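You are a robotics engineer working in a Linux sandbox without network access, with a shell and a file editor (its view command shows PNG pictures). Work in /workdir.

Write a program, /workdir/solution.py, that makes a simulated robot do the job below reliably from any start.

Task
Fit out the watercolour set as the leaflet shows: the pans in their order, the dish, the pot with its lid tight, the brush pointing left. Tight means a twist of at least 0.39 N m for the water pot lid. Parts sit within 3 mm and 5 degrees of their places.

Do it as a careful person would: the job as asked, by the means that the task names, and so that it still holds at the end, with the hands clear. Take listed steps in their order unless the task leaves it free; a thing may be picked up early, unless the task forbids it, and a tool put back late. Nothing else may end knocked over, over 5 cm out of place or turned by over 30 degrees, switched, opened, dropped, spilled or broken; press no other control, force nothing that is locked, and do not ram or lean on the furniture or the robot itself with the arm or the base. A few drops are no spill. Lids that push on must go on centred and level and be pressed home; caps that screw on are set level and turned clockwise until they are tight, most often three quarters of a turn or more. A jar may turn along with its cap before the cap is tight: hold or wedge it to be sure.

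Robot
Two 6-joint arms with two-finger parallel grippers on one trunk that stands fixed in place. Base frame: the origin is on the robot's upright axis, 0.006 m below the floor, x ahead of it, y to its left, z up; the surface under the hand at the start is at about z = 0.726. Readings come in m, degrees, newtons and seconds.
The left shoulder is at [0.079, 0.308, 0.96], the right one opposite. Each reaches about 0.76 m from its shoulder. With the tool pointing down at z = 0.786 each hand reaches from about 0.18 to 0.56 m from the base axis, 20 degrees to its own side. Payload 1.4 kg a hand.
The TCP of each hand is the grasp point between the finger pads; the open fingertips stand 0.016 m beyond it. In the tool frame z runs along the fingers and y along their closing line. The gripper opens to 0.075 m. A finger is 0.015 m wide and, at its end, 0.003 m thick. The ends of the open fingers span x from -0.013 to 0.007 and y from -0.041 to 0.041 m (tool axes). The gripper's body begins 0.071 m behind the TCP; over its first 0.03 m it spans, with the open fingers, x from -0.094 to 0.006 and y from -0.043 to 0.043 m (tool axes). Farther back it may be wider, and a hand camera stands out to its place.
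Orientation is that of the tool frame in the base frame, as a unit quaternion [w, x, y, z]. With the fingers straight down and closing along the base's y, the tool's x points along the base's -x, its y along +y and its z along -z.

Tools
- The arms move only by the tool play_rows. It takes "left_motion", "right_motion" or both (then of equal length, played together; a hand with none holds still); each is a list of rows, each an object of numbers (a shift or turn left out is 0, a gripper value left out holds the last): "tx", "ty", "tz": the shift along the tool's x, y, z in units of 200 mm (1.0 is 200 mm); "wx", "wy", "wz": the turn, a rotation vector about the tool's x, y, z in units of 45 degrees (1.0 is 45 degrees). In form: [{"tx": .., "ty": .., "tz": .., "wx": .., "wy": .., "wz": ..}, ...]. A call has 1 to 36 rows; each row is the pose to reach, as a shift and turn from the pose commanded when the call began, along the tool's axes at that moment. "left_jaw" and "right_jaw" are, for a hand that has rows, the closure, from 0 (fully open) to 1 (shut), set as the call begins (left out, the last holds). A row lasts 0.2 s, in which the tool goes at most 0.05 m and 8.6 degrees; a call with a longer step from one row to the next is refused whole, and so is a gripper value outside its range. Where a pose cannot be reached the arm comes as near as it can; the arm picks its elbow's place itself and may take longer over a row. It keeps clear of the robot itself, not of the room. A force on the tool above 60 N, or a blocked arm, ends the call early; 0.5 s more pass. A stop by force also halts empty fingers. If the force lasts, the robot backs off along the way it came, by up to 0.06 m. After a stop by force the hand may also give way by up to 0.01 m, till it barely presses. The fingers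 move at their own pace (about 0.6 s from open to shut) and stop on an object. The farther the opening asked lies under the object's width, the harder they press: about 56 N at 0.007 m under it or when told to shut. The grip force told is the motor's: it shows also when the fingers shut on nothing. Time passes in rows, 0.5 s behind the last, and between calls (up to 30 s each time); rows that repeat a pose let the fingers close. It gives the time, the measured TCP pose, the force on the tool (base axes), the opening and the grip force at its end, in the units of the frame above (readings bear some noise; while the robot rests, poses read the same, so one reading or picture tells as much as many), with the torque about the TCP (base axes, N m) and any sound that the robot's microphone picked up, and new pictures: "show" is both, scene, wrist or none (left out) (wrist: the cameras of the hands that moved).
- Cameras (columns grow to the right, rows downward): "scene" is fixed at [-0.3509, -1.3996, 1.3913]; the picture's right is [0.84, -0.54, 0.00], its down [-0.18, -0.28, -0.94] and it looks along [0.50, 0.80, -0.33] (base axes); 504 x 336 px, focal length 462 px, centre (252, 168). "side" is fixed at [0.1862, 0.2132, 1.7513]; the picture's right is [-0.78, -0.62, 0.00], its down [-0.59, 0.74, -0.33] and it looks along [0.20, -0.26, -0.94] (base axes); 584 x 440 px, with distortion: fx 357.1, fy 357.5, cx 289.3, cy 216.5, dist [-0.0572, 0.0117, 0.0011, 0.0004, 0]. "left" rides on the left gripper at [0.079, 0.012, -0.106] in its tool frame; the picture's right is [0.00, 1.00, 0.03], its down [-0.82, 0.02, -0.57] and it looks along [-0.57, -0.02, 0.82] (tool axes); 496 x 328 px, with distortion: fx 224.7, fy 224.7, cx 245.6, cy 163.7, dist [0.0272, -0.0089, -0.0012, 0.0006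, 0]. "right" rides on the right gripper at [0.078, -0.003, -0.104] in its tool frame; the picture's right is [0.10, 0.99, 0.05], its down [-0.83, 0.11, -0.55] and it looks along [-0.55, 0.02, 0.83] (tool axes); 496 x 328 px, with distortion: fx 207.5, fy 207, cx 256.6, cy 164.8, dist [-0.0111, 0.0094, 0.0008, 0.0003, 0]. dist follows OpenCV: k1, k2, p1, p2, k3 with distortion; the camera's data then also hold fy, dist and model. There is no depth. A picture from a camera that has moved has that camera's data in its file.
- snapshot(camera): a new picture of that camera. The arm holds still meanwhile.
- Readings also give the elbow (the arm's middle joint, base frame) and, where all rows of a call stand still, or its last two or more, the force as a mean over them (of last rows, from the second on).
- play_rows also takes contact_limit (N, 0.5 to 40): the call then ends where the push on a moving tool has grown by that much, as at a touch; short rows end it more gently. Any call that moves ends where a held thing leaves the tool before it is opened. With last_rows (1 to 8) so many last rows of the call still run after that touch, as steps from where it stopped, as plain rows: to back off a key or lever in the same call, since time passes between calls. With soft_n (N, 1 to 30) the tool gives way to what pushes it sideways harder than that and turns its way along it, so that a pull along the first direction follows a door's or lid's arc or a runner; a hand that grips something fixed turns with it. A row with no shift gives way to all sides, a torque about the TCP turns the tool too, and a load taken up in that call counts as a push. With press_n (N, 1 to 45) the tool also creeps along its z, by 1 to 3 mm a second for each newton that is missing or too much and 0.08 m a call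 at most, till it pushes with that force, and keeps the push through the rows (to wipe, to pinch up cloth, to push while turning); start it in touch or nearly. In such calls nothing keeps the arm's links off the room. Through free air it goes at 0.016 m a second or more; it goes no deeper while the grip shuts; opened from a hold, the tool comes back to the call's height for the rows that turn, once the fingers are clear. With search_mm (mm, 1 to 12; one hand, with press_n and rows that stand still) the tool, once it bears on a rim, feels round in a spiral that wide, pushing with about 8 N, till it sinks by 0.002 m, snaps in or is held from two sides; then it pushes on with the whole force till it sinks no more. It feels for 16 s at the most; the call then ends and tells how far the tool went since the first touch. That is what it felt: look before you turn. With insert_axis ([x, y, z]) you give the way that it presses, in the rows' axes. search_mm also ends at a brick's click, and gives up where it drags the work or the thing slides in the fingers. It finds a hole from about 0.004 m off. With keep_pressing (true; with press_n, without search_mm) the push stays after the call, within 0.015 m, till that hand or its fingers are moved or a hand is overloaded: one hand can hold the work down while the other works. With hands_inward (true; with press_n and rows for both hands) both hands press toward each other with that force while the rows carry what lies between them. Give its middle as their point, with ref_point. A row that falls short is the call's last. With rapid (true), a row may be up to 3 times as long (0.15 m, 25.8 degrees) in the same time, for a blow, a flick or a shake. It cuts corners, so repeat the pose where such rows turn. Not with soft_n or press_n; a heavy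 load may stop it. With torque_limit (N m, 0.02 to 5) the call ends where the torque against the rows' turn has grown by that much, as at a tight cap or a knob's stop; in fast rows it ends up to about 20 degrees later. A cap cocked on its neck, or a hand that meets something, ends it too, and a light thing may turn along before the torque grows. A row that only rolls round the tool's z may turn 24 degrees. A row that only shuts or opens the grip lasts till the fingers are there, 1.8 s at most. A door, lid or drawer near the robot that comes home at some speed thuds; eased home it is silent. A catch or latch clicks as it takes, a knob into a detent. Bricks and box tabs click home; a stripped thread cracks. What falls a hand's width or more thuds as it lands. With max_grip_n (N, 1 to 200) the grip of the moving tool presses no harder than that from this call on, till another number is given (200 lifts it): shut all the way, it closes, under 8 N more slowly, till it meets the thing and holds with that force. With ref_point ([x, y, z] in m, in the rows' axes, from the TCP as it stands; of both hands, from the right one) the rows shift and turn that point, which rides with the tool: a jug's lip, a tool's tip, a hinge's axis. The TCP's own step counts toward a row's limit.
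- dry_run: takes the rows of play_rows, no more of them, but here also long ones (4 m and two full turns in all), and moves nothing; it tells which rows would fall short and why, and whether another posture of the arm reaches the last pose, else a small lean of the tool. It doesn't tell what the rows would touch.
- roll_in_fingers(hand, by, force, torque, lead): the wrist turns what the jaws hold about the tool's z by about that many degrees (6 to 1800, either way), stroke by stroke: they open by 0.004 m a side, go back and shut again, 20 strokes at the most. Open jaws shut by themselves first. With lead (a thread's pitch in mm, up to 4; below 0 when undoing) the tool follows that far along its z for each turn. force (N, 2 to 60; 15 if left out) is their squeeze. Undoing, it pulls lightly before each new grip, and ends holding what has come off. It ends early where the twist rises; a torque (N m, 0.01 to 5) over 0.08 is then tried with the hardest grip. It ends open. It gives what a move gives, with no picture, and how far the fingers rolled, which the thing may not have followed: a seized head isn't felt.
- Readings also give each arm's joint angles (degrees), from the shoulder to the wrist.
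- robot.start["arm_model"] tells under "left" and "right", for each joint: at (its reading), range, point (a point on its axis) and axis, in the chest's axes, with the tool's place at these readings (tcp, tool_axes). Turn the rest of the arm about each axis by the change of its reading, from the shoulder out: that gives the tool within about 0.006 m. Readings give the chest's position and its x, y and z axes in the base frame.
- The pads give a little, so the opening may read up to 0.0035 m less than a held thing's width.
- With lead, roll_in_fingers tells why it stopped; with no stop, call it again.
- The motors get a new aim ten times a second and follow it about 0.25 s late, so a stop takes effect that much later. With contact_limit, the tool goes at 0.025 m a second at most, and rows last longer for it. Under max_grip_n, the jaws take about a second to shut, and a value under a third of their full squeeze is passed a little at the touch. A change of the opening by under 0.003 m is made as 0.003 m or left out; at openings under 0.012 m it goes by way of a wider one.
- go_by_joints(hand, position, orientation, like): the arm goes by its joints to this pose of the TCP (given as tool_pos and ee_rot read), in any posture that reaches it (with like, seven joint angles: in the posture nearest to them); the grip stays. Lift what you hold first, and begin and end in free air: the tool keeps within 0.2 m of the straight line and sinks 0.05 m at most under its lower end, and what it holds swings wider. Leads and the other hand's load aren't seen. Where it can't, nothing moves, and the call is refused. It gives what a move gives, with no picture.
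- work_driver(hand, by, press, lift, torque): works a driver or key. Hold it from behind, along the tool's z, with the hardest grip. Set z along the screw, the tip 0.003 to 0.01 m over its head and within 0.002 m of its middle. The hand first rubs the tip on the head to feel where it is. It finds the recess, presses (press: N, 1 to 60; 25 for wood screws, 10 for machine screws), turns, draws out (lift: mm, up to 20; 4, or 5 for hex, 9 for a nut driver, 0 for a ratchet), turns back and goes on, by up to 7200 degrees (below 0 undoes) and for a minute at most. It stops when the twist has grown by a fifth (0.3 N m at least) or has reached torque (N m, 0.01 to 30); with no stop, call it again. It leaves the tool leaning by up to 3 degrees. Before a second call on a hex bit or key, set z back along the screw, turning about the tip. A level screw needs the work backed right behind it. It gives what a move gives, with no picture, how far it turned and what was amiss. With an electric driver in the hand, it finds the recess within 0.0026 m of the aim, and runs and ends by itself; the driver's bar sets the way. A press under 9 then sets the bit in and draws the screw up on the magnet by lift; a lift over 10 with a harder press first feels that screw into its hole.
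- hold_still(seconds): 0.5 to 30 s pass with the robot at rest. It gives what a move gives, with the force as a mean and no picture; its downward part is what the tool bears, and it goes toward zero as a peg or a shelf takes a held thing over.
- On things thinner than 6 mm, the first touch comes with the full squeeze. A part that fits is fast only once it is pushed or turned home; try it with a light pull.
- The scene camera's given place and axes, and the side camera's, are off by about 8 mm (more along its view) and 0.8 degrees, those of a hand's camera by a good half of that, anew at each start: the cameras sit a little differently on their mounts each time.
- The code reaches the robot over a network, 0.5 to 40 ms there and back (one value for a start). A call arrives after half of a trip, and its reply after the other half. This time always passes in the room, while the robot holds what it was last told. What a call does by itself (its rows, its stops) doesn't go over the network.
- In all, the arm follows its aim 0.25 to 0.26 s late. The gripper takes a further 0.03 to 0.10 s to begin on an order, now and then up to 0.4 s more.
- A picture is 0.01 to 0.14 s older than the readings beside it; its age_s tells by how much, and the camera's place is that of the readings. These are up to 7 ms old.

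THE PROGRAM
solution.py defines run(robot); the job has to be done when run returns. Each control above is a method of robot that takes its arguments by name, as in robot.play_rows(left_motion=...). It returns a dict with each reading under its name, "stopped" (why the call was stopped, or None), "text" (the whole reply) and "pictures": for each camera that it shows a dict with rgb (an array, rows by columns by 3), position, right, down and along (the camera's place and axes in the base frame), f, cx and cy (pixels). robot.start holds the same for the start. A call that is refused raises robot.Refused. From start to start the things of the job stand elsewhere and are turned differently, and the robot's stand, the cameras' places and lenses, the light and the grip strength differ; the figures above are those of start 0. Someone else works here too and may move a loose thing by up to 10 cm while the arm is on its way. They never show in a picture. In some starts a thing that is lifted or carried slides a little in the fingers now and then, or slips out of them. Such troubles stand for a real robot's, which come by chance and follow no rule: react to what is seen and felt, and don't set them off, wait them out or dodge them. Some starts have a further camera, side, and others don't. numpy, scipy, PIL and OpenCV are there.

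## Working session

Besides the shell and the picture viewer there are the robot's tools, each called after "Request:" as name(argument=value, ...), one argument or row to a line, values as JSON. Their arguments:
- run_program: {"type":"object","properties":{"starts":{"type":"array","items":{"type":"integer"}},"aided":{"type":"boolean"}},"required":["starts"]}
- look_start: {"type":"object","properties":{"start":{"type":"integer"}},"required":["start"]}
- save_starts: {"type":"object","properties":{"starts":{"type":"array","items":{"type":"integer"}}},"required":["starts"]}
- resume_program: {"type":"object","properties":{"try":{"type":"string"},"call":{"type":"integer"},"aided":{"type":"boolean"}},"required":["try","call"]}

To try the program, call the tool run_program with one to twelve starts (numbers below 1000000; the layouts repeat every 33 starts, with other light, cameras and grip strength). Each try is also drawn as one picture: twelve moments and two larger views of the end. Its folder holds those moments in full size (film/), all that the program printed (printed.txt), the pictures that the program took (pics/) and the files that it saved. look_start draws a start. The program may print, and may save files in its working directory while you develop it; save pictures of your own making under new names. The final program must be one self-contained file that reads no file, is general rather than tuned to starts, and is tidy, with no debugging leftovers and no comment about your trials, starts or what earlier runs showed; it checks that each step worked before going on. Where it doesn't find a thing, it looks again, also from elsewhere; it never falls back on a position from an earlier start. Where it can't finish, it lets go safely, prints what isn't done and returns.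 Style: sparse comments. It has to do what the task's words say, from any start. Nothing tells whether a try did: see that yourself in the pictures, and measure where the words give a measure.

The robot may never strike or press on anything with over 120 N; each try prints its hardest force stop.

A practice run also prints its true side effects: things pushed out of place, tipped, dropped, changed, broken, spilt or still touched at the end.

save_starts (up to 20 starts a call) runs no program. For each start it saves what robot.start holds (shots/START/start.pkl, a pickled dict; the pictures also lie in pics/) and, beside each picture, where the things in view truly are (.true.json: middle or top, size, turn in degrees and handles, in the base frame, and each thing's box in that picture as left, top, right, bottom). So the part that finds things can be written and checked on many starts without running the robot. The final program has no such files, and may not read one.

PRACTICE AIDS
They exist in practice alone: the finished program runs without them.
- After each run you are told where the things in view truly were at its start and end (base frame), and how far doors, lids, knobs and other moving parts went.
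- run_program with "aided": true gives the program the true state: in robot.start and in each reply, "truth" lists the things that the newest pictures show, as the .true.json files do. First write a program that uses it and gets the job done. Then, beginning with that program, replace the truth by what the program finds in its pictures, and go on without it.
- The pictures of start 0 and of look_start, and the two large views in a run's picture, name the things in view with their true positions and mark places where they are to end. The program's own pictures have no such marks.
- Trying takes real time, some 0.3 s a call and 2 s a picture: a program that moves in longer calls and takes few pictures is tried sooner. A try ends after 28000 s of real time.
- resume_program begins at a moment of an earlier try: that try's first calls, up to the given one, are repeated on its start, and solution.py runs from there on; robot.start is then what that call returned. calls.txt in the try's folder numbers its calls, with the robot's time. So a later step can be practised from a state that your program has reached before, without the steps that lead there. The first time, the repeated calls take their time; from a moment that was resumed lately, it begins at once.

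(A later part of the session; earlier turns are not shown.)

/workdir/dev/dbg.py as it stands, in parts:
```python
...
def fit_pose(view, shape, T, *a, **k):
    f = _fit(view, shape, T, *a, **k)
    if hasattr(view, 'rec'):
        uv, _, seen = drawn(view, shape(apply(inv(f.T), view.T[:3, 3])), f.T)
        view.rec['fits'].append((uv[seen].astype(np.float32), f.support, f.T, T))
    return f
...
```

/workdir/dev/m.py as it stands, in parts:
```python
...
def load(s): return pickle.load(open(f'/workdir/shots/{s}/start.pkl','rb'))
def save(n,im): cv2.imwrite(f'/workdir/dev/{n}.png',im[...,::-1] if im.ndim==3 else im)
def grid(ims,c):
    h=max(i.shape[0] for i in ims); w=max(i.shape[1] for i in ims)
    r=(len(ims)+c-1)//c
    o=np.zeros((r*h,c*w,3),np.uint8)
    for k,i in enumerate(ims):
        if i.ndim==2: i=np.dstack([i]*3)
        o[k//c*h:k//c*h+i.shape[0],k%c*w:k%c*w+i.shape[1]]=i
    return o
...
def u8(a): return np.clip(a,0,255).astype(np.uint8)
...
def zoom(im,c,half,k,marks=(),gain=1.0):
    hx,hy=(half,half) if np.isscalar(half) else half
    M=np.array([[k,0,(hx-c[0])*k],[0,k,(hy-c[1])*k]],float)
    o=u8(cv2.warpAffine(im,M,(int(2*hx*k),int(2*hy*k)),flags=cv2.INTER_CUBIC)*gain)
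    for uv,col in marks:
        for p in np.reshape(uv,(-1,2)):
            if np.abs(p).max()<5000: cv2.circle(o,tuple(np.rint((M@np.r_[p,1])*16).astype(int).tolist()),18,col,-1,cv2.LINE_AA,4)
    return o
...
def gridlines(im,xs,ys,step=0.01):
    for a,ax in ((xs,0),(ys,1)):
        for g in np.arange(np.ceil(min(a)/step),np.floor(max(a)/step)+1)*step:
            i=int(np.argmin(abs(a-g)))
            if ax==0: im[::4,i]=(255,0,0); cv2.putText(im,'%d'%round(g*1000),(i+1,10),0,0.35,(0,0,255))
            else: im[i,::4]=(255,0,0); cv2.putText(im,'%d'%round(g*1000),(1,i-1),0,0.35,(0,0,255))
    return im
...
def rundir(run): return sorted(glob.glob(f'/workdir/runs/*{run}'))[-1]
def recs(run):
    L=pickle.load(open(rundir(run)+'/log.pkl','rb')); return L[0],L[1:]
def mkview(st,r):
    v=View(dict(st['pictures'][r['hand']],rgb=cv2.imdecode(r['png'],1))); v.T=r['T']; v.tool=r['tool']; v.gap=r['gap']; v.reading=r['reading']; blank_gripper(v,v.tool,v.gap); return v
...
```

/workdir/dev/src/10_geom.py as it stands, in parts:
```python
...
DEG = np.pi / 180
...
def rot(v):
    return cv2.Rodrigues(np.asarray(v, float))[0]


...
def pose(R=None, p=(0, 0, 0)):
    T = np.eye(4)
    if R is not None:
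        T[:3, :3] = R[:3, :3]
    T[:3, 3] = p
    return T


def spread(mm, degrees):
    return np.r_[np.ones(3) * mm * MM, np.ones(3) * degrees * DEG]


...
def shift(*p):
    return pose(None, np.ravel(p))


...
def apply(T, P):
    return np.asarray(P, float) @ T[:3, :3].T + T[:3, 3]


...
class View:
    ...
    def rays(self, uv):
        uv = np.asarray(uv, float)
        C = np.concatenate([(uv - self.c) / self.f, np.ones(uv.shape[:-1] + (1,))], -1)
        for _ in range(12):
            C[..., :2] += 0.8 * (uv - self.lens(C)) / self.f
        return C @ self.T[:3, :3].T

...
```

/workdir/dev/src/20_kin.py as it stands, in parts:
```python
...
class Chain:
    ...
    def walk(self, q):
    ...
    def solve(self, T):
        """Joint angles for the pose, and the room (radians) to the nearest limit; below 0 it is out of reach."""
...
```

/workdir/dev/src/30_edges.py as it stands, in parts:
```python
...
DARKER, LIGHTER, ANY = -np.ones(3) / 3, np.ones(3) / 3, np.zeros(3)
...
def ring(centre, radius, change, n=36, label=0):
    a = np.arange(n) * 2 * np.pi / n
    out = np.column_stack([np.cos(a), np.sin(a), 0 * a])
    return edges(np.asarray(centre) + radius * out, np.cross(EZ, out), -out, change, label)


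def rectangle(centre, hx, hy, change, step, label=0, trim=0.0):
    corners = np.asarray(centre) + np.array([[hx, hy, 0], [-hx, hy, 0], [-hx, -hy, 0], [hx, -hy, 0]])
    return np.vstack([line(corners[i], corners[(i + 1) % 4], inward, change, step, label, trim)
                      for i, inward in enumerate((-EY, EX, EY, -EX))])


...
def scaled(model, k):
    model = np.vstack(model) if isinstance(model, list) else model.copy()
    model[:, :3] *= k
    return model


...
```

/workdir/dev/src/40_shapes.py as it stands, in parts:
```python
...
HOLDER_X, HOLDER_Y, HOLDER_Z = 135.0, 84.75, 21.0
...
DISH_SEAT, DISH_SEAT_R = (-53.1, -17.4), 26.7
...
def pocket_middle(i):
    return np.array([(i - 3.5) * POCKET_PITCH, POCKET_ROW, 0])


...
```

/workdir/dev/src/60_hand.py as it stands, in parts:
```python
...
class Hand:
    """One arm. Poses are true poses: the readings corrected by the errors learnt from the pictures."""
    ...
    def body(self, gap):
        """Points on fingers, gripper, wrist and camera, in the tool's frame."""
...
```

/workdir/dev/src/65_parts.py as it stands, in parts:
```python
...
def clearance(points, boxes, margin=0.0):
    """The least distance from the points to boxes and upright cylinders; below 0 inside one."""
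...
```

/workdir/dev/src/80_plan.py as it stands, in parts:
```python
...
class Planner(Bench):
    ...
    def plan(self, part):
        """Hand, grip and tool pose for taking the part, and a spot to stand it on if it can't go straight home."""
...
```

```bash
cd /workdir/dev && cat > t.py <<'E'
from m import *
D=pickle.load(open(rundir('016_start34')+'/dry.pkl','rb')); st,_=recs('016_start34')
class R: start=st
H={n:Hand(R,n) for n in('left','right')}
print(D[0][2][:300]); print([d[2][:700] for d in D if 'body' in d[2]][0])
rows=[]
for n,P,t in D:
    g=re.search(r"row (\d+): the arm would meet",t)
    if g and int(g[1])>7:
        T=P[int(g[1])-1]; h=H[n]; q=h.chain.solve(T)[0]; _,J,_=h.chain.walk(q); B=apply(T,h.body(0.075))
        rows.append(np.r_[h.side,B[B[:,0].argmin()]*1000,B[:,0].argmin()-len(B),(T@h.told_mount)[:3,3]*1000,J[3]*1000,apply(T,h.chain.wrist_in_tool)*1000])
rows=np.array(rows); print(len(rows)); print(rows[np.argsort(rows[:,2])].round().astype(int)[::2])
E
python t.py
```

```text
left hand would fall short: row 25, 26, 27, 28, 29, 30, 31, 32, 33, 34, 35, 36 (row 25: the arm would meet the robot's body; short by 0.008 m and 0.0 degrees; no clear posture reaches the last pose from here)
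left hand would fall short: row 25, 26, 27, 28, 29, 30, 31, 32, 33, 34, 35, 36 (row 25: the arm would meet the robot's body; short by 0.008 m and 0.0 degrees; no clear posture reaches the last pose from here)
279
[[  -1  148 -490 ...  240 -368  991]
 [  -1  129 -470 ...  256 -381  920]
 [  -1   75 -464 ...  234 -485  882]
 ...
 [   1  114  409 ...  260  370  898]
 [   1  153  459 ...  222  338  934]
 [   1  137  527 ...  244  512  988]]
```

```bash
cd /workdir/dev && sed -i 's/^rows=np.array(rows); .*/np.set_printoptions(threshold=9999); rows=np.array(rows); print(rows[np.argsort(rows[:,2])].round().astype(int)[::6]); print(np.percentile(rows[:,1],[0,10,50,90,100]),np.percentile(rows[:,5],[0,10,50,90,100]))/; s/^print(D\[0\].*//' t.py && python t.py
```

```text
[[  -1  148 -490  940   -4  173 -481  930  246 -371 1065  240 -368  991]
 [  -1  135 -457  922   -4  162 -449  920  183 -320 1048  205 -324  977]
 [  -1  161 -400  811 -253  221 -316  920  309 -456 1022  285 -441  953]
 [  -1  138 -368  860   -4  165 -375  852  276 -324  998  278 -324  924]
 [  -1  155 -334  761 -251  229 -428  857  294 -301  985  267 -301  916]
 [  -1  158 -297  858 -251  204 -401  962  319 -291 1068  289 -292 1000]
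 [  -1  152 -265  847   -4  180 -265  849  219 -216 1027  247 -202  960]
 [  -1  145 -241  868  -16  165 -230  851  310 -254  976  297 -257  904]
 [  -1  138 -208  922  -17  202 -291  833  167 -194  985  187 -174  916]
 [  -1  135 -160  949  -16  161 -163  936  247 -266 1072  238 -267  999]
 [  -1   91 -150 1013  -21  262 -221  953  134 -173 1071  150 -146 1004]
 [  -1  152 -115  890   -4  177 -109  879  254   27  982  247   14  910]
 [  -1   70 -107  934  -16   88  -91  918  230  -71 1050  219  -86  978]
 [   1  121  -97 1035  -23  225   16  924  164  -55 1079  172  -79 1010]
 [  -1   76  -92  926  -16   98  -76  922  204 -146 1054  217 -133  982]
 [   1   90  -74  935  -23  254  -18  857  133    0  969  149  -64  935]
 [  -1  152  -64  848   -4  180  -71  844  254  -77 1015  276  -51  949]
 [  -1  162  -55  856 -103  281 -208  907  248  -76 1038  243  -82  964]
 [  -1  151  -50  991  -21  237 -202  904  191  -93 1042  200  -79  970]
 [   1  116  -40  905  -23  280   22  833  156   22  949  175  -34  904]
 [   1  149  -11  887  -77  193   86  898  208   11 1067  218   -8  996]
 [  -1  160   -6  851  -87  252 -159  938  213  -19 1042  210  -24  969]
 [  -1   57    3  906  -16   78   22  904  183  -30 1058  190  -13  987]
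 [  -1  135   11  904  -21  327   18  871  170  -15  962  190   36  912]
 [  -1  149   20  804   -4  178   18  802  235  -13  975  261   29  919]
 [   1  155   30  815  -16  180   18  809  225   11  984  246  -26  923]
 [   1   99   43  876   -4  127   38  880  182  163 1003  205  137  937]
 [   1  160   51  840  -77  208  144  816  198  126 1004  224   93  943]
 [   1  157   62  935  -19  186  145  832  202   56  991  211   41  920]
 [   1   98   72  938   -4  124   65  928  245  108 1062  237  116  989]
 [   1  164   83  848  -77  210  177  821  178  175 1008  213  138  954]
 [  -1  153   94  837   -4  179   84  831  285  100  987  293  113  915]
 [  -1   52  117  934   -4   71   99  925  178   43 1076  186   66 1006]
 [  -1  126  131  880  -21  266   45  778  166   59  917  183  115  871]
 [  -1  161  151  808  -87  333   62  848  236  146  985  238  150  911]
 [   1   88  159  872  -16  116  159  876  129  156 1062  149  115 1003]
 [   1  136  177  913  -23  287  272  850  177  196  970  193  182  899]
 [   1  122  192  894   -4  150  191  887  241  263 1039  239  263  965]
 [   1  106  225  911   -4  130  215  900  264  262 1018  252  264  945]
 [   1  112  242  953  -16  128  258  936  277  246 1042  262  250  969]
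 [   1  159  263  868  -77  188  363  896  230  259 1047  233  258  973]
 [   1   98  275  958   -4  124  267  952  234  346 1073  229  345  999]
 [   1  134  317 1031  -19  189  411  950  166  288 1083  181  286 1010]
 [   1  152  339  847   -4  179  332  851  235  392 1014  255  402  943]
 [   1  137  352  956  -17  174  261  873  171  365 1016  191  377  946]
 [   1  154  396  838  -16  180  387  832  209  283  986  220  282  913]
 [   1  153  459  874  -16  179  451  867  213  335 1008  222  338  934]]
[ 34.583  85.242 140.123 160.948 210.301] [ 62.204 107.274 180.511 279.742 355.283]
```

```bash
cd /workdir/dev && cat > t.py <<'E'
from m import *
D=pickle.load(open(rundir('016_start34')+'/dry.pkl','rb')); st,_=recs('016_start34')
class R: start=st
H={n:Hand(R,n) for n in('left','right')}; print(H['left'].chain.base, st['chest position'], H['left'].chain.limits.T/DEG)
boxes=[(shift(0,0,0.76),np.array([0.165,0.47,0.1]),False)]+[(shift(h.chain.base*[1,1,0]+[0,0,0.95]),np.array([0.075,0.075,0.1]),True) for h in H.values()]
bad=[];ok=[]
for n,P,t in D:
    g=re.search(r"row (\d+): the arm would meet",t); h=H[n]
    if g and int(g[1])>7:
        T=P[int(g[1])-1]; B=apply(T,h.body(0.075)); c=clearance(B,boxes); ok.append(c*1000)
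        if c>0.006: bad.append(np.r_[h.side,c*1000,h.chain.solve(T)[0]/DEG,B[B[:,0].argmin()]*1000,B[:,0].argmin()-len(B),T[:3,3]*1000])
np.set_printoptions(threshold=9999)
bad=np.array(bad); print(np.percentile(ok,[0,5,25,50,60,70,80,90]),len(bad)); print(bad[np.argsort(bad[:,3])].round().astype(int)[::2])
E
python t.py
```

```text
[0.06  0.3   0.919] [0.0001, -0.0003, 0.9601] [[-148.  -88.    2.  -88.    2. -118.]
 [ 173.  118.  175.   88.  178.  118.]]
[-36.374 -18.703  -9.463  -5.402  -4.558  -3.917  -3.121  -1.303] 1
[[   1   45   59   56   77   18   80   21  210  -78  817  -16  300 -182  755]]
```

```bash
cd /workdir/runs && ls 009_start41 007_start8; cat ../dev/exp2.py | cut -c1-220 | tail -28; for r in 007_start8 008_start41 009_start41; do echo == $r; tail -22 $r/printed.txt | cut -c1-200; done
```

```text
007_start8:
calls.txt
film
film.png
log.pkl
notes.txt
pics
printed.txt
solution.py

009_start41:
calls.txt
film
film.png
notes.txt
pics
printed.txt
solution.py
        note('mount', h.learn_mount(vs)); views += [h.locate(v) for v in vs]
    S = []
    def add(v, f): e = inv(f.T) @ v.T; S.append((v.hand, v.reading, pose(e, e[:3, 3] / k)))
    for v in views:
        f = find_holder(v, 0.75, k); note(f and f.support)
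        if f: add(v, f); H = f.T
    H, k = learn_errors(hands, S, H, k); note(H[:3, 3] * 1000, heading(H) / DEG, slope(H) / DEG, k * 1e5)
    for h in hands:
        for dist, roll, pitch in ((0.33, 0, 0), (0.27, -55, 0), (0.22, -30, 10), (0.2, 0, 0), (0.22, 40, 15), (0.26, 70, 0)):
            T = aimed(h, H[:3, 3], dist, roll * DEG, pitch * DEG)
            if T is None: note('skip'); continue
            h.swing_to(T); v = h.look(); views.append(v)
            f = fit_pose(v, lambda e: holder_shape(e, k), H, U * [10, 10, 10, 3, 3, 3], search=0.012, reaches=(5, 4, 3, 2, 1.5))
            note(f.support, gap_between(H, f.T) / U)
            if not whole_holder(f): f = find_holder(v, H[2, 3], k)
            if f: add(v, f); H, k = learn_errors(hands, S, H, k)
        note(H[:3, 3] * 1000, heading(H) / DEG, slope(H) / DEG, k * 1e5)
        h.glide(h.raised(h.T, 0.04), 0.04)
        for p in ((-22, .21, .87, -8), (-22, .32, .87, 0), (-22, .44, .88, 0), (-12, .49, .9, 10), (14, .49, .9, 10), (20, .42, .9, 0), (20, .32, .88, 0), (20, .21, .87, -8)):
            h.swing_to(polar(h, *p)); views.append(h.look())
        b = TT['watercolour work board']; B = pose(rot(EZ * (b['yaw'] + 90) * DEG), b['centre'])
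        for tgt in ((0.19, -0.06, 0.06), (0.19, -0.06 + 0.12 * h.side, 0.06)):
            T = aimed(h, apply(B, tgt), 0.27, 0, 35 * DEG)
            if T is not None: h.swing_to(T); views.append(h.look())
        park(h)
    for v in views: v.hand.locate(v); v.rec.update(T=v.T, tool=v.tool, H=H, k=k, errors=v.hand.errors, mount=v.hand.mount)
    t = TT['walnut paint holder']
    note('RESULT', (H[:3, 3] - [*t['centre'][:2], t['centre'][2] + 3.7 * k]) * 1000, wrap(heading(H) - t['yaw'] * DEG) / DEG, slope(H) / DEG - t['tilt'], k * 1e5 - b['size'][0] / 0.00675)
== 007_start8
== 008_start41
== 009_start41
['stopped', 'text', 'time', 'left_tool_pos', 'left_ee_rot', 'left_contact_force', 'left_ft_torque', 'left_finger_gap', 'left_finger_force', 'left_joint angles', 'left_elbow', 'right_tool_pos', 'right_
```

```bash
cd /workdir/runs && for r in 008_start41 009_start41; do echo == $r; tail -26 $r/notes.txt | cut -c1-230; done; sed -n '/^def run/,/development only/p' 009_start41/solution.py | cut -c1-200 | head -40
```

```text
== 008_start41
#59 at [ -2.55 -0.83 -6.09 -0.25 0.15 -50.34]
#59 turn F [-3.8, -1.1, 6.0] [0.04, -0.06, 0.07] gap 43.7 lag [ 1.82 0.35 -3.44 -0.11 -0.13 -1.96] call 158 [('holder', [0.404, -0.146, 0.753], 178.0, 0), ('er pot', [0.35, -0.126, 0.768], -17.0, 0), ('ot lid', [0.347, -0.127, 0.8
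#60 at [ -1.9 -0.47 -6.15 -0.35 0.15 -63.59]
#60 turn F [-2.7, -1.2, 6.4] [0.02, -0.07, 0.08] gap 43.7 lag [ 0.99 -0.17 -3.5 -0.02 -0.16 -1.71] call 160 [('holder', [0.404, -0.146, 0.753], 178.0, 0), ('er pot', [0.35, -0.126, 0.768], -17.0, 0), ('ot lid', [0.348, -0.127, 0.8
#61 at [ -1.28 0.22 -5.95 -0.04 0.44 -76.5 ]
#61 turn F [3.7, 2.6, 8.5] [-0.02, -0.2, 0.13] gap 43.7 lag [ 0.15 -0.79 -3.82 -0.43 -0.15 -1.78] call 162 [('holder', [0.404, -0.146, 0.753], 178.0, 0), ('er pot', [0.35, -0.126, 0.768], -18.0, 1), ('ot lid', [0.349, -0.126, 0.8]
#62 at [ -1.24 0.05 -5.99 0.22 -0.04 -89.6 ]
#62 turn F [4.3, 1.6, 10.1] [-0.21, -0.1, 0.12] gap 43.7 lag [-0.14 -0.34 -3.82 -0.27 0.38 -1.7 ] call 164 [('holder', [0.404, -0.146, 0.753], 178.0, 0), ('er pot', [0.35, -0.127, 0.769], -20.0, 1), ('ot lid', [0.349, -0.126, 0.8]
#63 at [ -1.42 0.01 -11.13 -0.24 0.03 -103.38]
#63 turn F [3.3, 2.2, -2.9] [0.02, 0.05, 0.07] gap 43.7 lag [-0.06 0.03 1.21 0.02 0.03 -0.92] call 166 [('holder', [0.404, -0.146, 0.753], 178.0, 0), ('er pot', [0.349, -0.127, 0.769], -24.0, 0), ('ot lid', [0.349, -0.127, 0.793],
#64 at [ -1.35 -0.16 -11.39 -0.38 0.13 -115.72]
#64 turn F [4.6, 1.2, -1.4] [-0.06, 0.05, 0.06] gap 43.7 lag [-0.02 0.5 1.35 0. -0.09 -1.57] call 168 [('holder', [0.404, -0.146, 0.753], 178.0, 0), ('er pot', [0.349, -0.127, 0.768], -36.0, 0), ('ot lid', [0.349, -0.127, 0.793], 
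#65 at [ -1.66 0.44 -11.36 -0.42 0.18 -128.64]
#65 turn F [4.2, 2.1, -0.6] [-0.01, 0.01, 0.07] gap 43.7 lag [ 0.54 0.17 1.2 -0.02 -0.13 -1.66] call 170 [('holder', [0.404, -0.146, 0.753], 178.0, 0), ('er pot', [0.349, -0.127, 0.768], -49.0, 0), ('ot lid', [0.348, -0.127, 0.793
#66 at [ -0.71 0.39 -11.41 -0.27 0.06 -141.38]
#66 turn F [4.7, 1.7, -1.8] [-0.01, -0.02, 0.04] gap 43.7 lag [-0.18 0.32 1.15 0.03 0.02 -1.92] call 172 [('holder', [0.404, -0.146, 0.753], 178.0, 0), ('er pot', [0.349, -0.127, 0.769], -62.0, 0), ('ot lid', [0.349, -0.127, 0.793
#67 at [ -0.42 0.61 -11.36 -0.2 0.1 -155.09]
#67 turn F [4.9, 2.3, -2.5] [0.02, 0.02, 0.0] gap 43.7 lag [-0.15 0.33 1.01 0.03 0.04 -1.2 ] call 174 [('holder', [0.404, -0.146, 0.753], 178.0, 0), ('er pot', [0.349, -0.127, 0.769], -76.0, 0), ('ot lid', [0.349, -0.127, 0.793], 
#67 CALL 175 roll_in_fingers the arm has no room for the strokes fingers rolled: 3.0 | strokes: 3 | stopped: the arm has no room for the strokes
#68 roll F [4.0, 2.0, -1.1] [0.0, 0.01, 0.04] gap 44 lag [0. 0. 0. 0. 0. 0.] call 176 [('holder', [0.404, -0.146, 0.753], 178.0, 0), ('er pot', [0.35, -0.127, 0.769], -76.0, 0), ('ot lid', [0.35, -0.127, 0.793], -58.0, 0)]
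#68 CALL 177 roll_in_fingers the arm has no room for the strokes fingers rolled: 3.0 | strokes: 3 | stopped: the arm has no room for the strokes
#69 roll F [3.8, 2.1, 0.1] [0.01, 0.02, 0.05] gap 43.7 lag [0. 0. 0. 0. 0. 0.] call 178 [('holder', [0.404, -0.146, 0.753], 178.0, 0), ('er pot', [0.349, -0.128, 0.769], -78.0, 0), ('ot lid', [0.349, -0.128, 0.793], -60.0, 0)]
#70 free F [3.5, 0.5, -0.5] [0.0, -0.09, 0.07] gap 59.6 lag [-1.6 -4.23 -0.56 -0.14 0.54 0.5 ] call 181 [('holder', [0.404, -0.146, 0.753], 178.0, 0), ('er pot', [0.349, -0.128, 0.768], -78.0, 0), ('ot lid', [0.349, -0.128, 0.793]
#70 CALL 182 play_rows None right hand out of reach, approached as far as the arm can: row 19 (row 19: the arm would meet the robot's body; short by 0.005 m and 9.0 degrees)
#71 holder 0.716 [ 0.69 0.03 -0.62 -0.01 0.01 -0.04]
#71 real time 201 cpu 8.83
== 009_start41
shut F[0.5, -0.4, 0.3] T[-0.04, -0.02, -0.04] pos[0.3496, -0.1264, 0.7794] q6 -19.8 pot(180.0, 0) lid([0.349, -0.128, 0.791], -37.0, 0) rel 143.0 H(178.0, 0) None []
press30 F[2.7, 1.9, 30.1] T[0.14, -0.05, 0.04] pos[0.3456, -0.1287, 0.7733] q6 -19.8 pot(180.0, 0) lid([0.349, -0.127, 0.791], -37.0, 0) rel 143.0 H(178.0, 0) None []
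turn F[6.2, 3.0, 32.5] T[-0.6, 0.02, 0.31] pos[0.3471, -0.1312, 0.773] q6 12.2 pot(148.0, 0) lid([0.349, -0.128, 0.791], -73.0, 1) rel 139.0 H(178.0, 0) None []
turn F[5.6, -1.7, 33.3] T[-0.76, -0.05, 0.29] pos[0.3461, -0.1308, 0.7736] q6 48.4 pot(108.0, 1) lid([0.349, -0.128, 0.791], -114.0, 1) rel 138.0 H(178.0, 1) None []
turn F[2.4, -9.7, 33.6] T[0.28, -0.12, 0.32] pos[0.3439, -0.13, 0.7733] q6 85.4 pot(70.0, 1) lid([0.347, -0.126, 0.791], -153.0, 1) rel 137.0 H(178.0, 1) None []
open F[1.1, -4.9, 26.3] T[-0.45, 0.08, 0.35] pos[0.346, -0.1282, 0.7706] q6 87.3 pot(69.0, 1) lid([0.349, -0.126, 0.791], -154.0, 1) rel 137.0 H(178.0, 1) None []
back F[-4.9, -1.0, 12.7] T[-0.18, -0.43, -0.18] pos[0.3253, -0.1412, 0.7731] q6 -16.7 pot(73.0, 2) lid([0.348, -0.125, 0.792], -150.0, 2) rel 137.0 H(178.0, 0) None []
shut F[1.5, -1.6, 14.2] T[0.01, 0.0, -0.21] pos[0.3298, -0.1437, 0.7724] q6 -18.9 pot(74.0, 2) lid([0.348, -0.123, 0.792], -149.0, 2) rel 137.0 H(178.0, 0) None []
press30 F[-1.8, -1.5, 30.3] T[0.42, -0.53, -0.15] pos[0.329, -0.1443, 0.7705] q6 -19.0 pot(74.0, 2) lid([0.348, -0.123, 0.792], -149.0, 2) rel 137.0 H(178.0, 0) None []
turn F[-1.0, 3.0, 31.6] T[-0.46, -0.61, 0.65] pos[0.3243, -0.1355, 0.7719] q6 12.0 pot(40.0, 2) lid([0.351, -0.124, 0.792], 176.0, 2) rel 136.0 H(178.0, 0) None []
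turn F[-1.1, 2.5, 30.9] T[-0.68, -0.68, 0.56] pos[0.3253, -0.1202, 0.7714] q6 47.8 pot(0.0, 3) lid([0.351, -0.126, 0.792], 137.0, 3) rel 137.0 H(178.0, 0) None []
turn F[-1.9, 3.2, 29.5] T[-1.05, -0.54, 0.36] pos[0.3368, -0.1085, 0.7689] q6 87.0 pot(-40.0, 3) lid([0.351, -0.127, 0.792], 96.0, 3) rel 136.0 H(178.0, 0) None []
open F[-1.5, 0.6, 28.5] T[-0.3, -0.07, 0.21] pos[0.3419, -0.1063, 0.7695] q6 88.6 pot(-38.0, 2) lid([0.347, -0.126, 0.791], 98.0, 2) rel 136.0 H(178.0, 2) None []
back F[-6.7, -1.1, 24.7] T[-0.25, -0.7, -0.16] pos[0.3092, -0.1469, 0.7725] q6 -14.8 pot(82.0, 4) lid([0.323, -0.138, 0.789], -142.0, 4) rel 136.0 H(-128.0, 4) None []
shut F[-6.1, -2.6, 21.9] T[-0.17, -0.56, -0.1] pos[0.3137, -0.1521, 0.7716] q6 -18.0 pot(82.0, 4) lid([0.324, -0.138, 0.789], -140.0, 4) rel 138.0 H(-128.0, 4) None []
press45 F[-5.5, 1.0, 45.8] T[0.38, -1.51, 0.06] pos[0.3094, -0.155, 0.7666] q6 -18.0 pot(82.0, 4) lid([0.324, -0.138, 0.789], -140.0, 4) rel 138.0 H(-128.0, 4) None []
turn F[4.9, -0.2, 45.7] T[0.37, -0.89, 0.44] pos[0.3063, -0.1467, 0.7665] q6 11.7 pot(53.0, 4) lid([0.324, -0.139, 0.789], -179.0, 4) rel 128.0 H(-128.0, 4) None []
turn F[6.4, -6.7, 52.4] T[0.79, -0.9, 0.87] pos[0.3051, -0.1346, 0.7673] q6 42.2 pot(19.0, 6) lid([0.322, -0.137, 0.79], 146.0, 6) rel 127.0 H(-128.0, 4) None []
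turn F[2.5, -9.7, 57.7] T[-0.05, -1.37, 0.74] pos[0.3116, -0.1222, 0.7682] q6 79.9 pot(-19.0, 15) lid([0.322, -0.129, 0.793], 107.0, 15) rel 126.0 H(-128.0, 4) None []
open F[3.6, -4.8, 18.4] T[-0.07, -0.37, -0.06] pos[0.3116, -0.1203, 0.7761] q6 84.0 pot(-21.0, 4) lid([0.324, -0.139, 0.789], 106.0, 4) rel 127.0 H(-128.0, 4) stopped in row 1 (right hand): the force on the tool passed its limit a
back F[2.1, -4.2, 6.4] T[-0.02, -0.31, -0.32] pos[0.2977, -0.1447, 0.777] q6 -23.3 pot(28.0, 7) lid([0.317, -0.125, 0.79], 160.0, 7) rel 132.0 H(-128.0, 4) None ['stops so far: 1, the hardest at 69 N']
shut F[4.4, -1.2, 4.9] T[-0.29, -0.23, -0.01] pos[0.2989, -0.1456, 0.7766] q6 -25.2 pot(29.0, 6) lid([0.316, -0.124, 0.79], 162.0, 6) rel 133.0 H(-128.0, 4) None ['stops so far: 1, the hardest at 69 N']
press45 F[4.3, -6.8, 43.8] T[0.88, -1.02, -0.15] pos[0.2937, -0.1492, 0.7696] q6 -25.2 pot(28.0, 6) lid([0.316, -0.124, 0.79], 163.0, 6) rel 135.0 H(-128.0, 4) None ['stops so far: 1, the hardest at 69 N']
turn F[8.4, -1.5, 47.4] T[0.52, -1.89, 0.35] pos[0.2844, -0.1373, 0.7708] q6 6.8 pot(-12.0, 4) lid([0.317, -0.126, 0.789], 123.0, 4) rel 135.0 H(-128.0, 4) None ['stops so far: 1, the hardest at 69 N']
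turn F[2.6, 5.0, 45.5] T[-0.53, -2.97, 2.46] pos[0.2793, -0.1267, 0.7722] q6 32.1 pot(-39.0, 3) lid([0.312, -0.126, 0.789], 98.0, 3) rel 137.0 H(-149.0, 3) None ['stops so far: 1, the hardest at 69 N']
turn F[-4.9, 6.1, 40.2] T[-0.78, -3.07, 2.1] pos[0.2792, -0.0937, 0.7738] q6 68.7 pot(-76.0, 2) lid([0.301, -0.109, 0.789], 60.0, 2) rel 136.0 H(175.0, 3) None ['stops so far: 1, the hardest at 69 N']
def run(robot):
    out=[]
    print(list(robot.start.keys()))
    def st(tag,r):
        T={t['name']:t for t in r.get('truth',[])}
        g=lambda n:(T[n]['centre'],T[n]['yaw'],T[n]['tilt']) if n in T else None
        p,l=g('water pot'),g('water pot lid')
        extra=[x for x in r['text'].split('\n') if not x.startswith(('left','right_','time','chest','taken','right joints','truth'))]
        out.append(f"{tag} F{r['right_contact_force']} T{r['right_ft_torque']} pos{r['right_tool_pos']} q6 {r['right_joint angles'][-1]} pot{p[1:]} lid{l} rel {(l[1]-p[1])%360} H{g('walnut paint holde
    def P(tag,rows,**k):
        r=robot.play_rows(right_motion=rows,show='wrist',**k); st(tag,r); return r
    def roll(a,n): return [{'wz':a*(i+1)/n/45} for i in range(n)]
    for press in (10,20,20,30,30,45,45):
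        P('open',[{}]*2,right_jaw=0.25)
        P('back',roll(-120,15))
        P('shut',[{}]*3,right_jaw=1)
        P('press%d'%press,[{}]*6,press_n=press,keep_pressing=True)
        for i in range(3): P('turn',roll(40,6),press_n=press,keep_pressing=(i<2))
    open('notes.txt','w').write('\n'.join(out)+'\n')
```

```bash
cd /workdir/dev && cat > t.py <<'E'
from m import *
ims=[]
for run,i,c in (('015_start0',139,None),('015_start0',138,None),('015_start1',193,None)):
    st,L=recs(run); v=mkview(st,L[i]); ims.append(zoom(v.rgb,(140,130 if 'start0' in run else 190),(110,130),2.5))
save('a',grid(ims,3))
E
python t.py; ls /workdir/pics /workdir/start0/pics | head -20; ls ../runs/015_start3/film
```

```text
/workdir/pics:

/workdir/start0/pics:
000_left.json
000_left.png
000_right.json
000_right.png
000_scene.json
000_scene.png
000_side.json
000_side.png
00_0s.png
01_25s.png
02_66s.png
03_91s.png
04_115s.png
05_147s.png
06_238s.png
07_300s.png
08_375s.png
09_467s.png
10_643s.png
11_750s.png
```

View /workdir/dev/a.png

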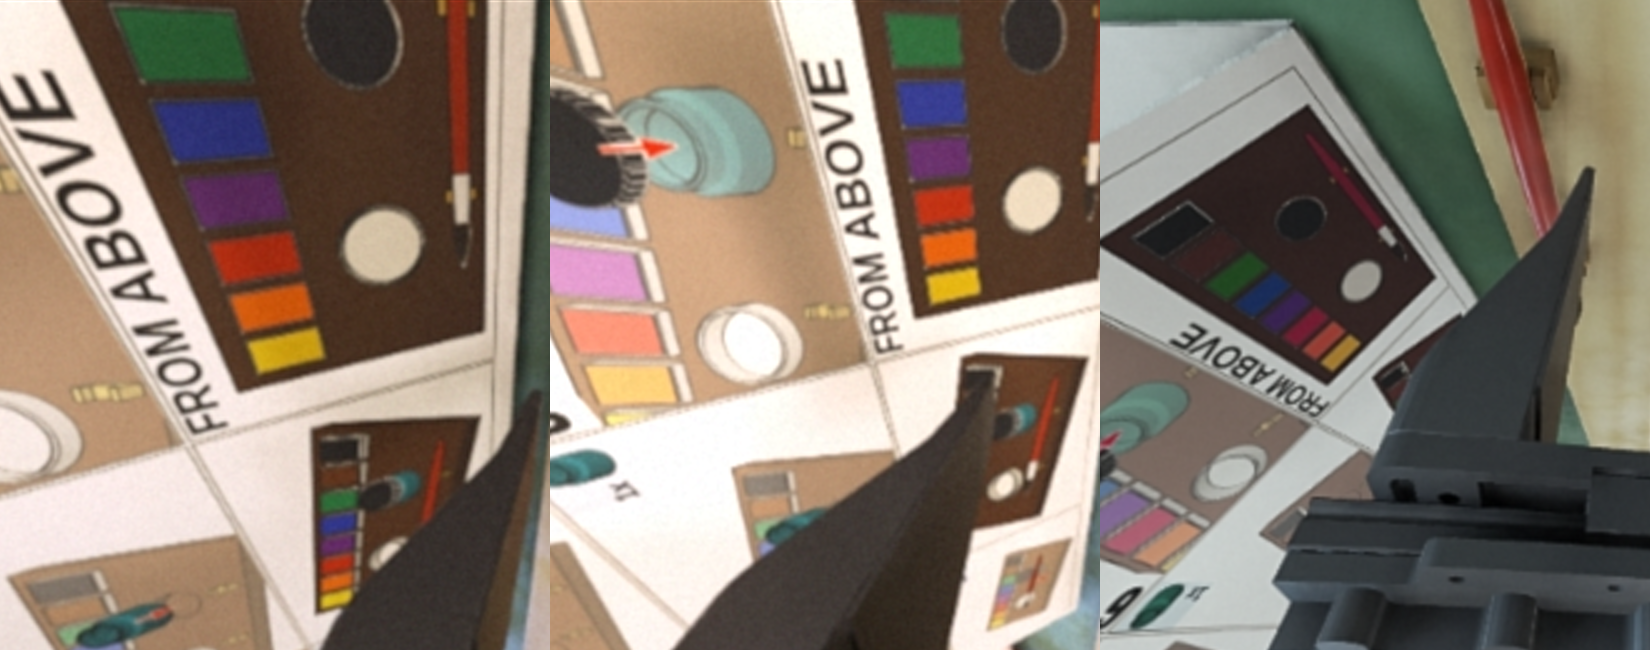

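```bash
cd /workdir/dev && cat > t.py <<'E'
from m import *
ims=[]
for run,i,cy,pts in (('015_start0',139,130,{0:(286,352),1:(271,308),2:(255,259),3:(236,200),4:(213,130),5:(184,45),8:(382,245)}),
   ('015_start1',193,190,{0:(241,352),1:(222,338),2:(202,324),3:(182,308),4:(160,293),5:(134,276),8:(262,281),7:(72,228)})):
    st,L=recs(run); v=mkview(st,L[i]); uv=np.array(list(pts.values()))/2.5+[30,cy-130]; v.T=np.eye(4); r=v.rays(uv)[:,:2]
    P=np.array([pocket_middle(j)[:2] if j<8 else DISH_SEAT for j in pts]); 
    ok,rv,tv=cv2.solvePnP(np.c_[P,0*P[:,0]]*0.36e-3,np.ascontiguousarray(r),np.eye(3),None,flags=cv2.SOLVEPNP_IPPE); T=pose(rot(rv.ravel()),tv.ravel())
    k=0.36e-3; mo=scaled([rectangle((0,0,0),HOLDER_X,HOLDER_Y,DARKER,6,0,4)]+[rectangle(pocket_middle(j),12.5,20.2,ANY,5) for j in range(6)]+[ring((*DISH_SEAT,0),25.7,LIGHTER)],k)
    f=fit_pose(v,lambda e:mo,T,spread(10,5),reaches=(4,3,2,2,1.5)); print(f.support)
    xs,ys=np.arange(-100,140,0.16)*k,np.arange(-40,-92,-0.16)*k
    im=u8(v.plan(f.T,xs,ys)[0]*1.6); ims.append(gridlines(im,xs/0.36,ys/0.36))
save('a',grid(ims,1))
E
python t.py
```

```text
Traceback (most recent call last):
  File "/workdir/dev/t.py", line 7, in <module>
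    ok,rv,tv=cv2.solvePnP(np.c_[P,0*P[:,0]]*0.36e-3,np.ascontiguousarray(r),np.eye(3),None,flags=cv2.SOLVEPNP_IPPE); T=pose(rot(rv.ravel()),tv.ravel())
                                                                                                                                ^^^^^^^^
AttributeError: 'NoneType' object has no attribute 'ravel'
```

View /workdir/dev/a.png

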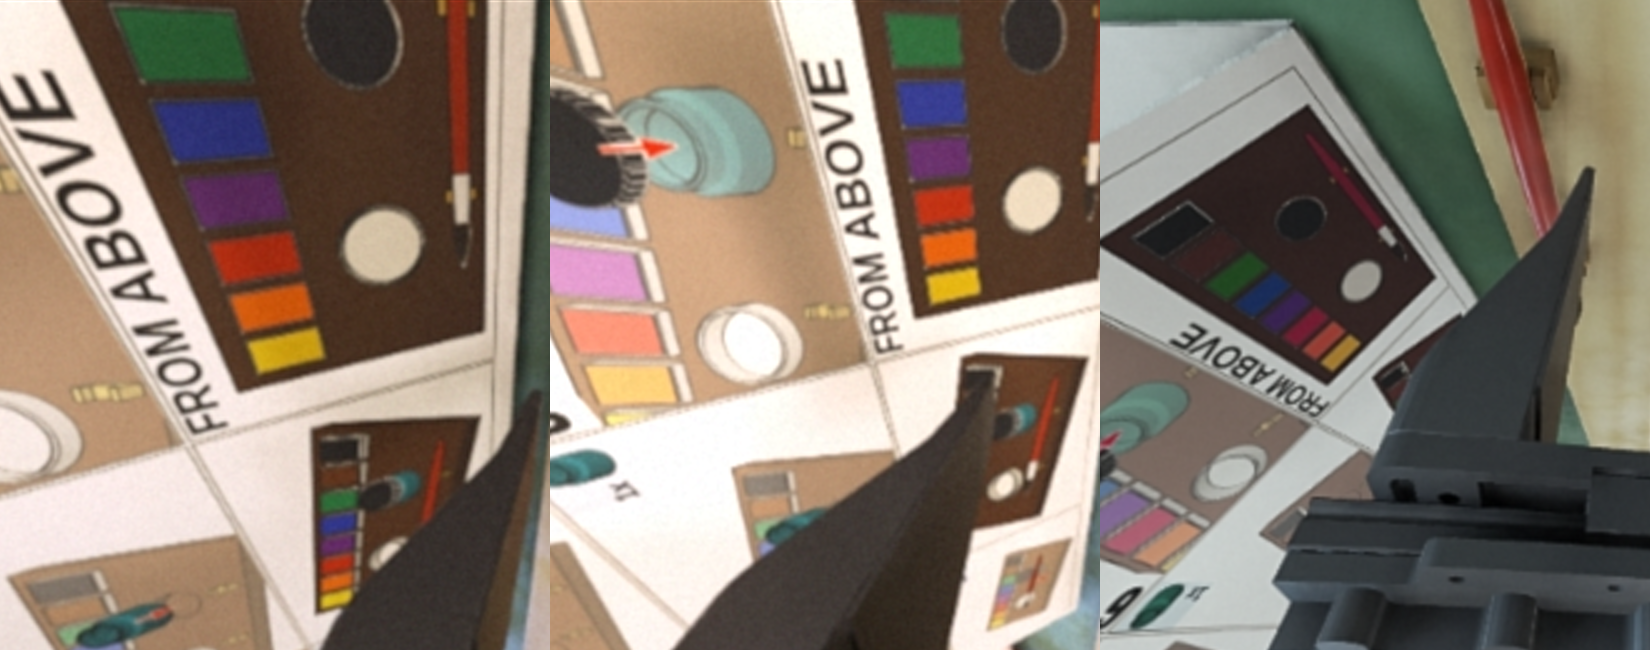

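```bash
cd /workdir/dev && sed -i 's/SOLVEPNP_IPPE/SOLVEPNP_SQPNP/' t.py && python t.py
```

```text
0.8028673835125448
0.937125748502994
```

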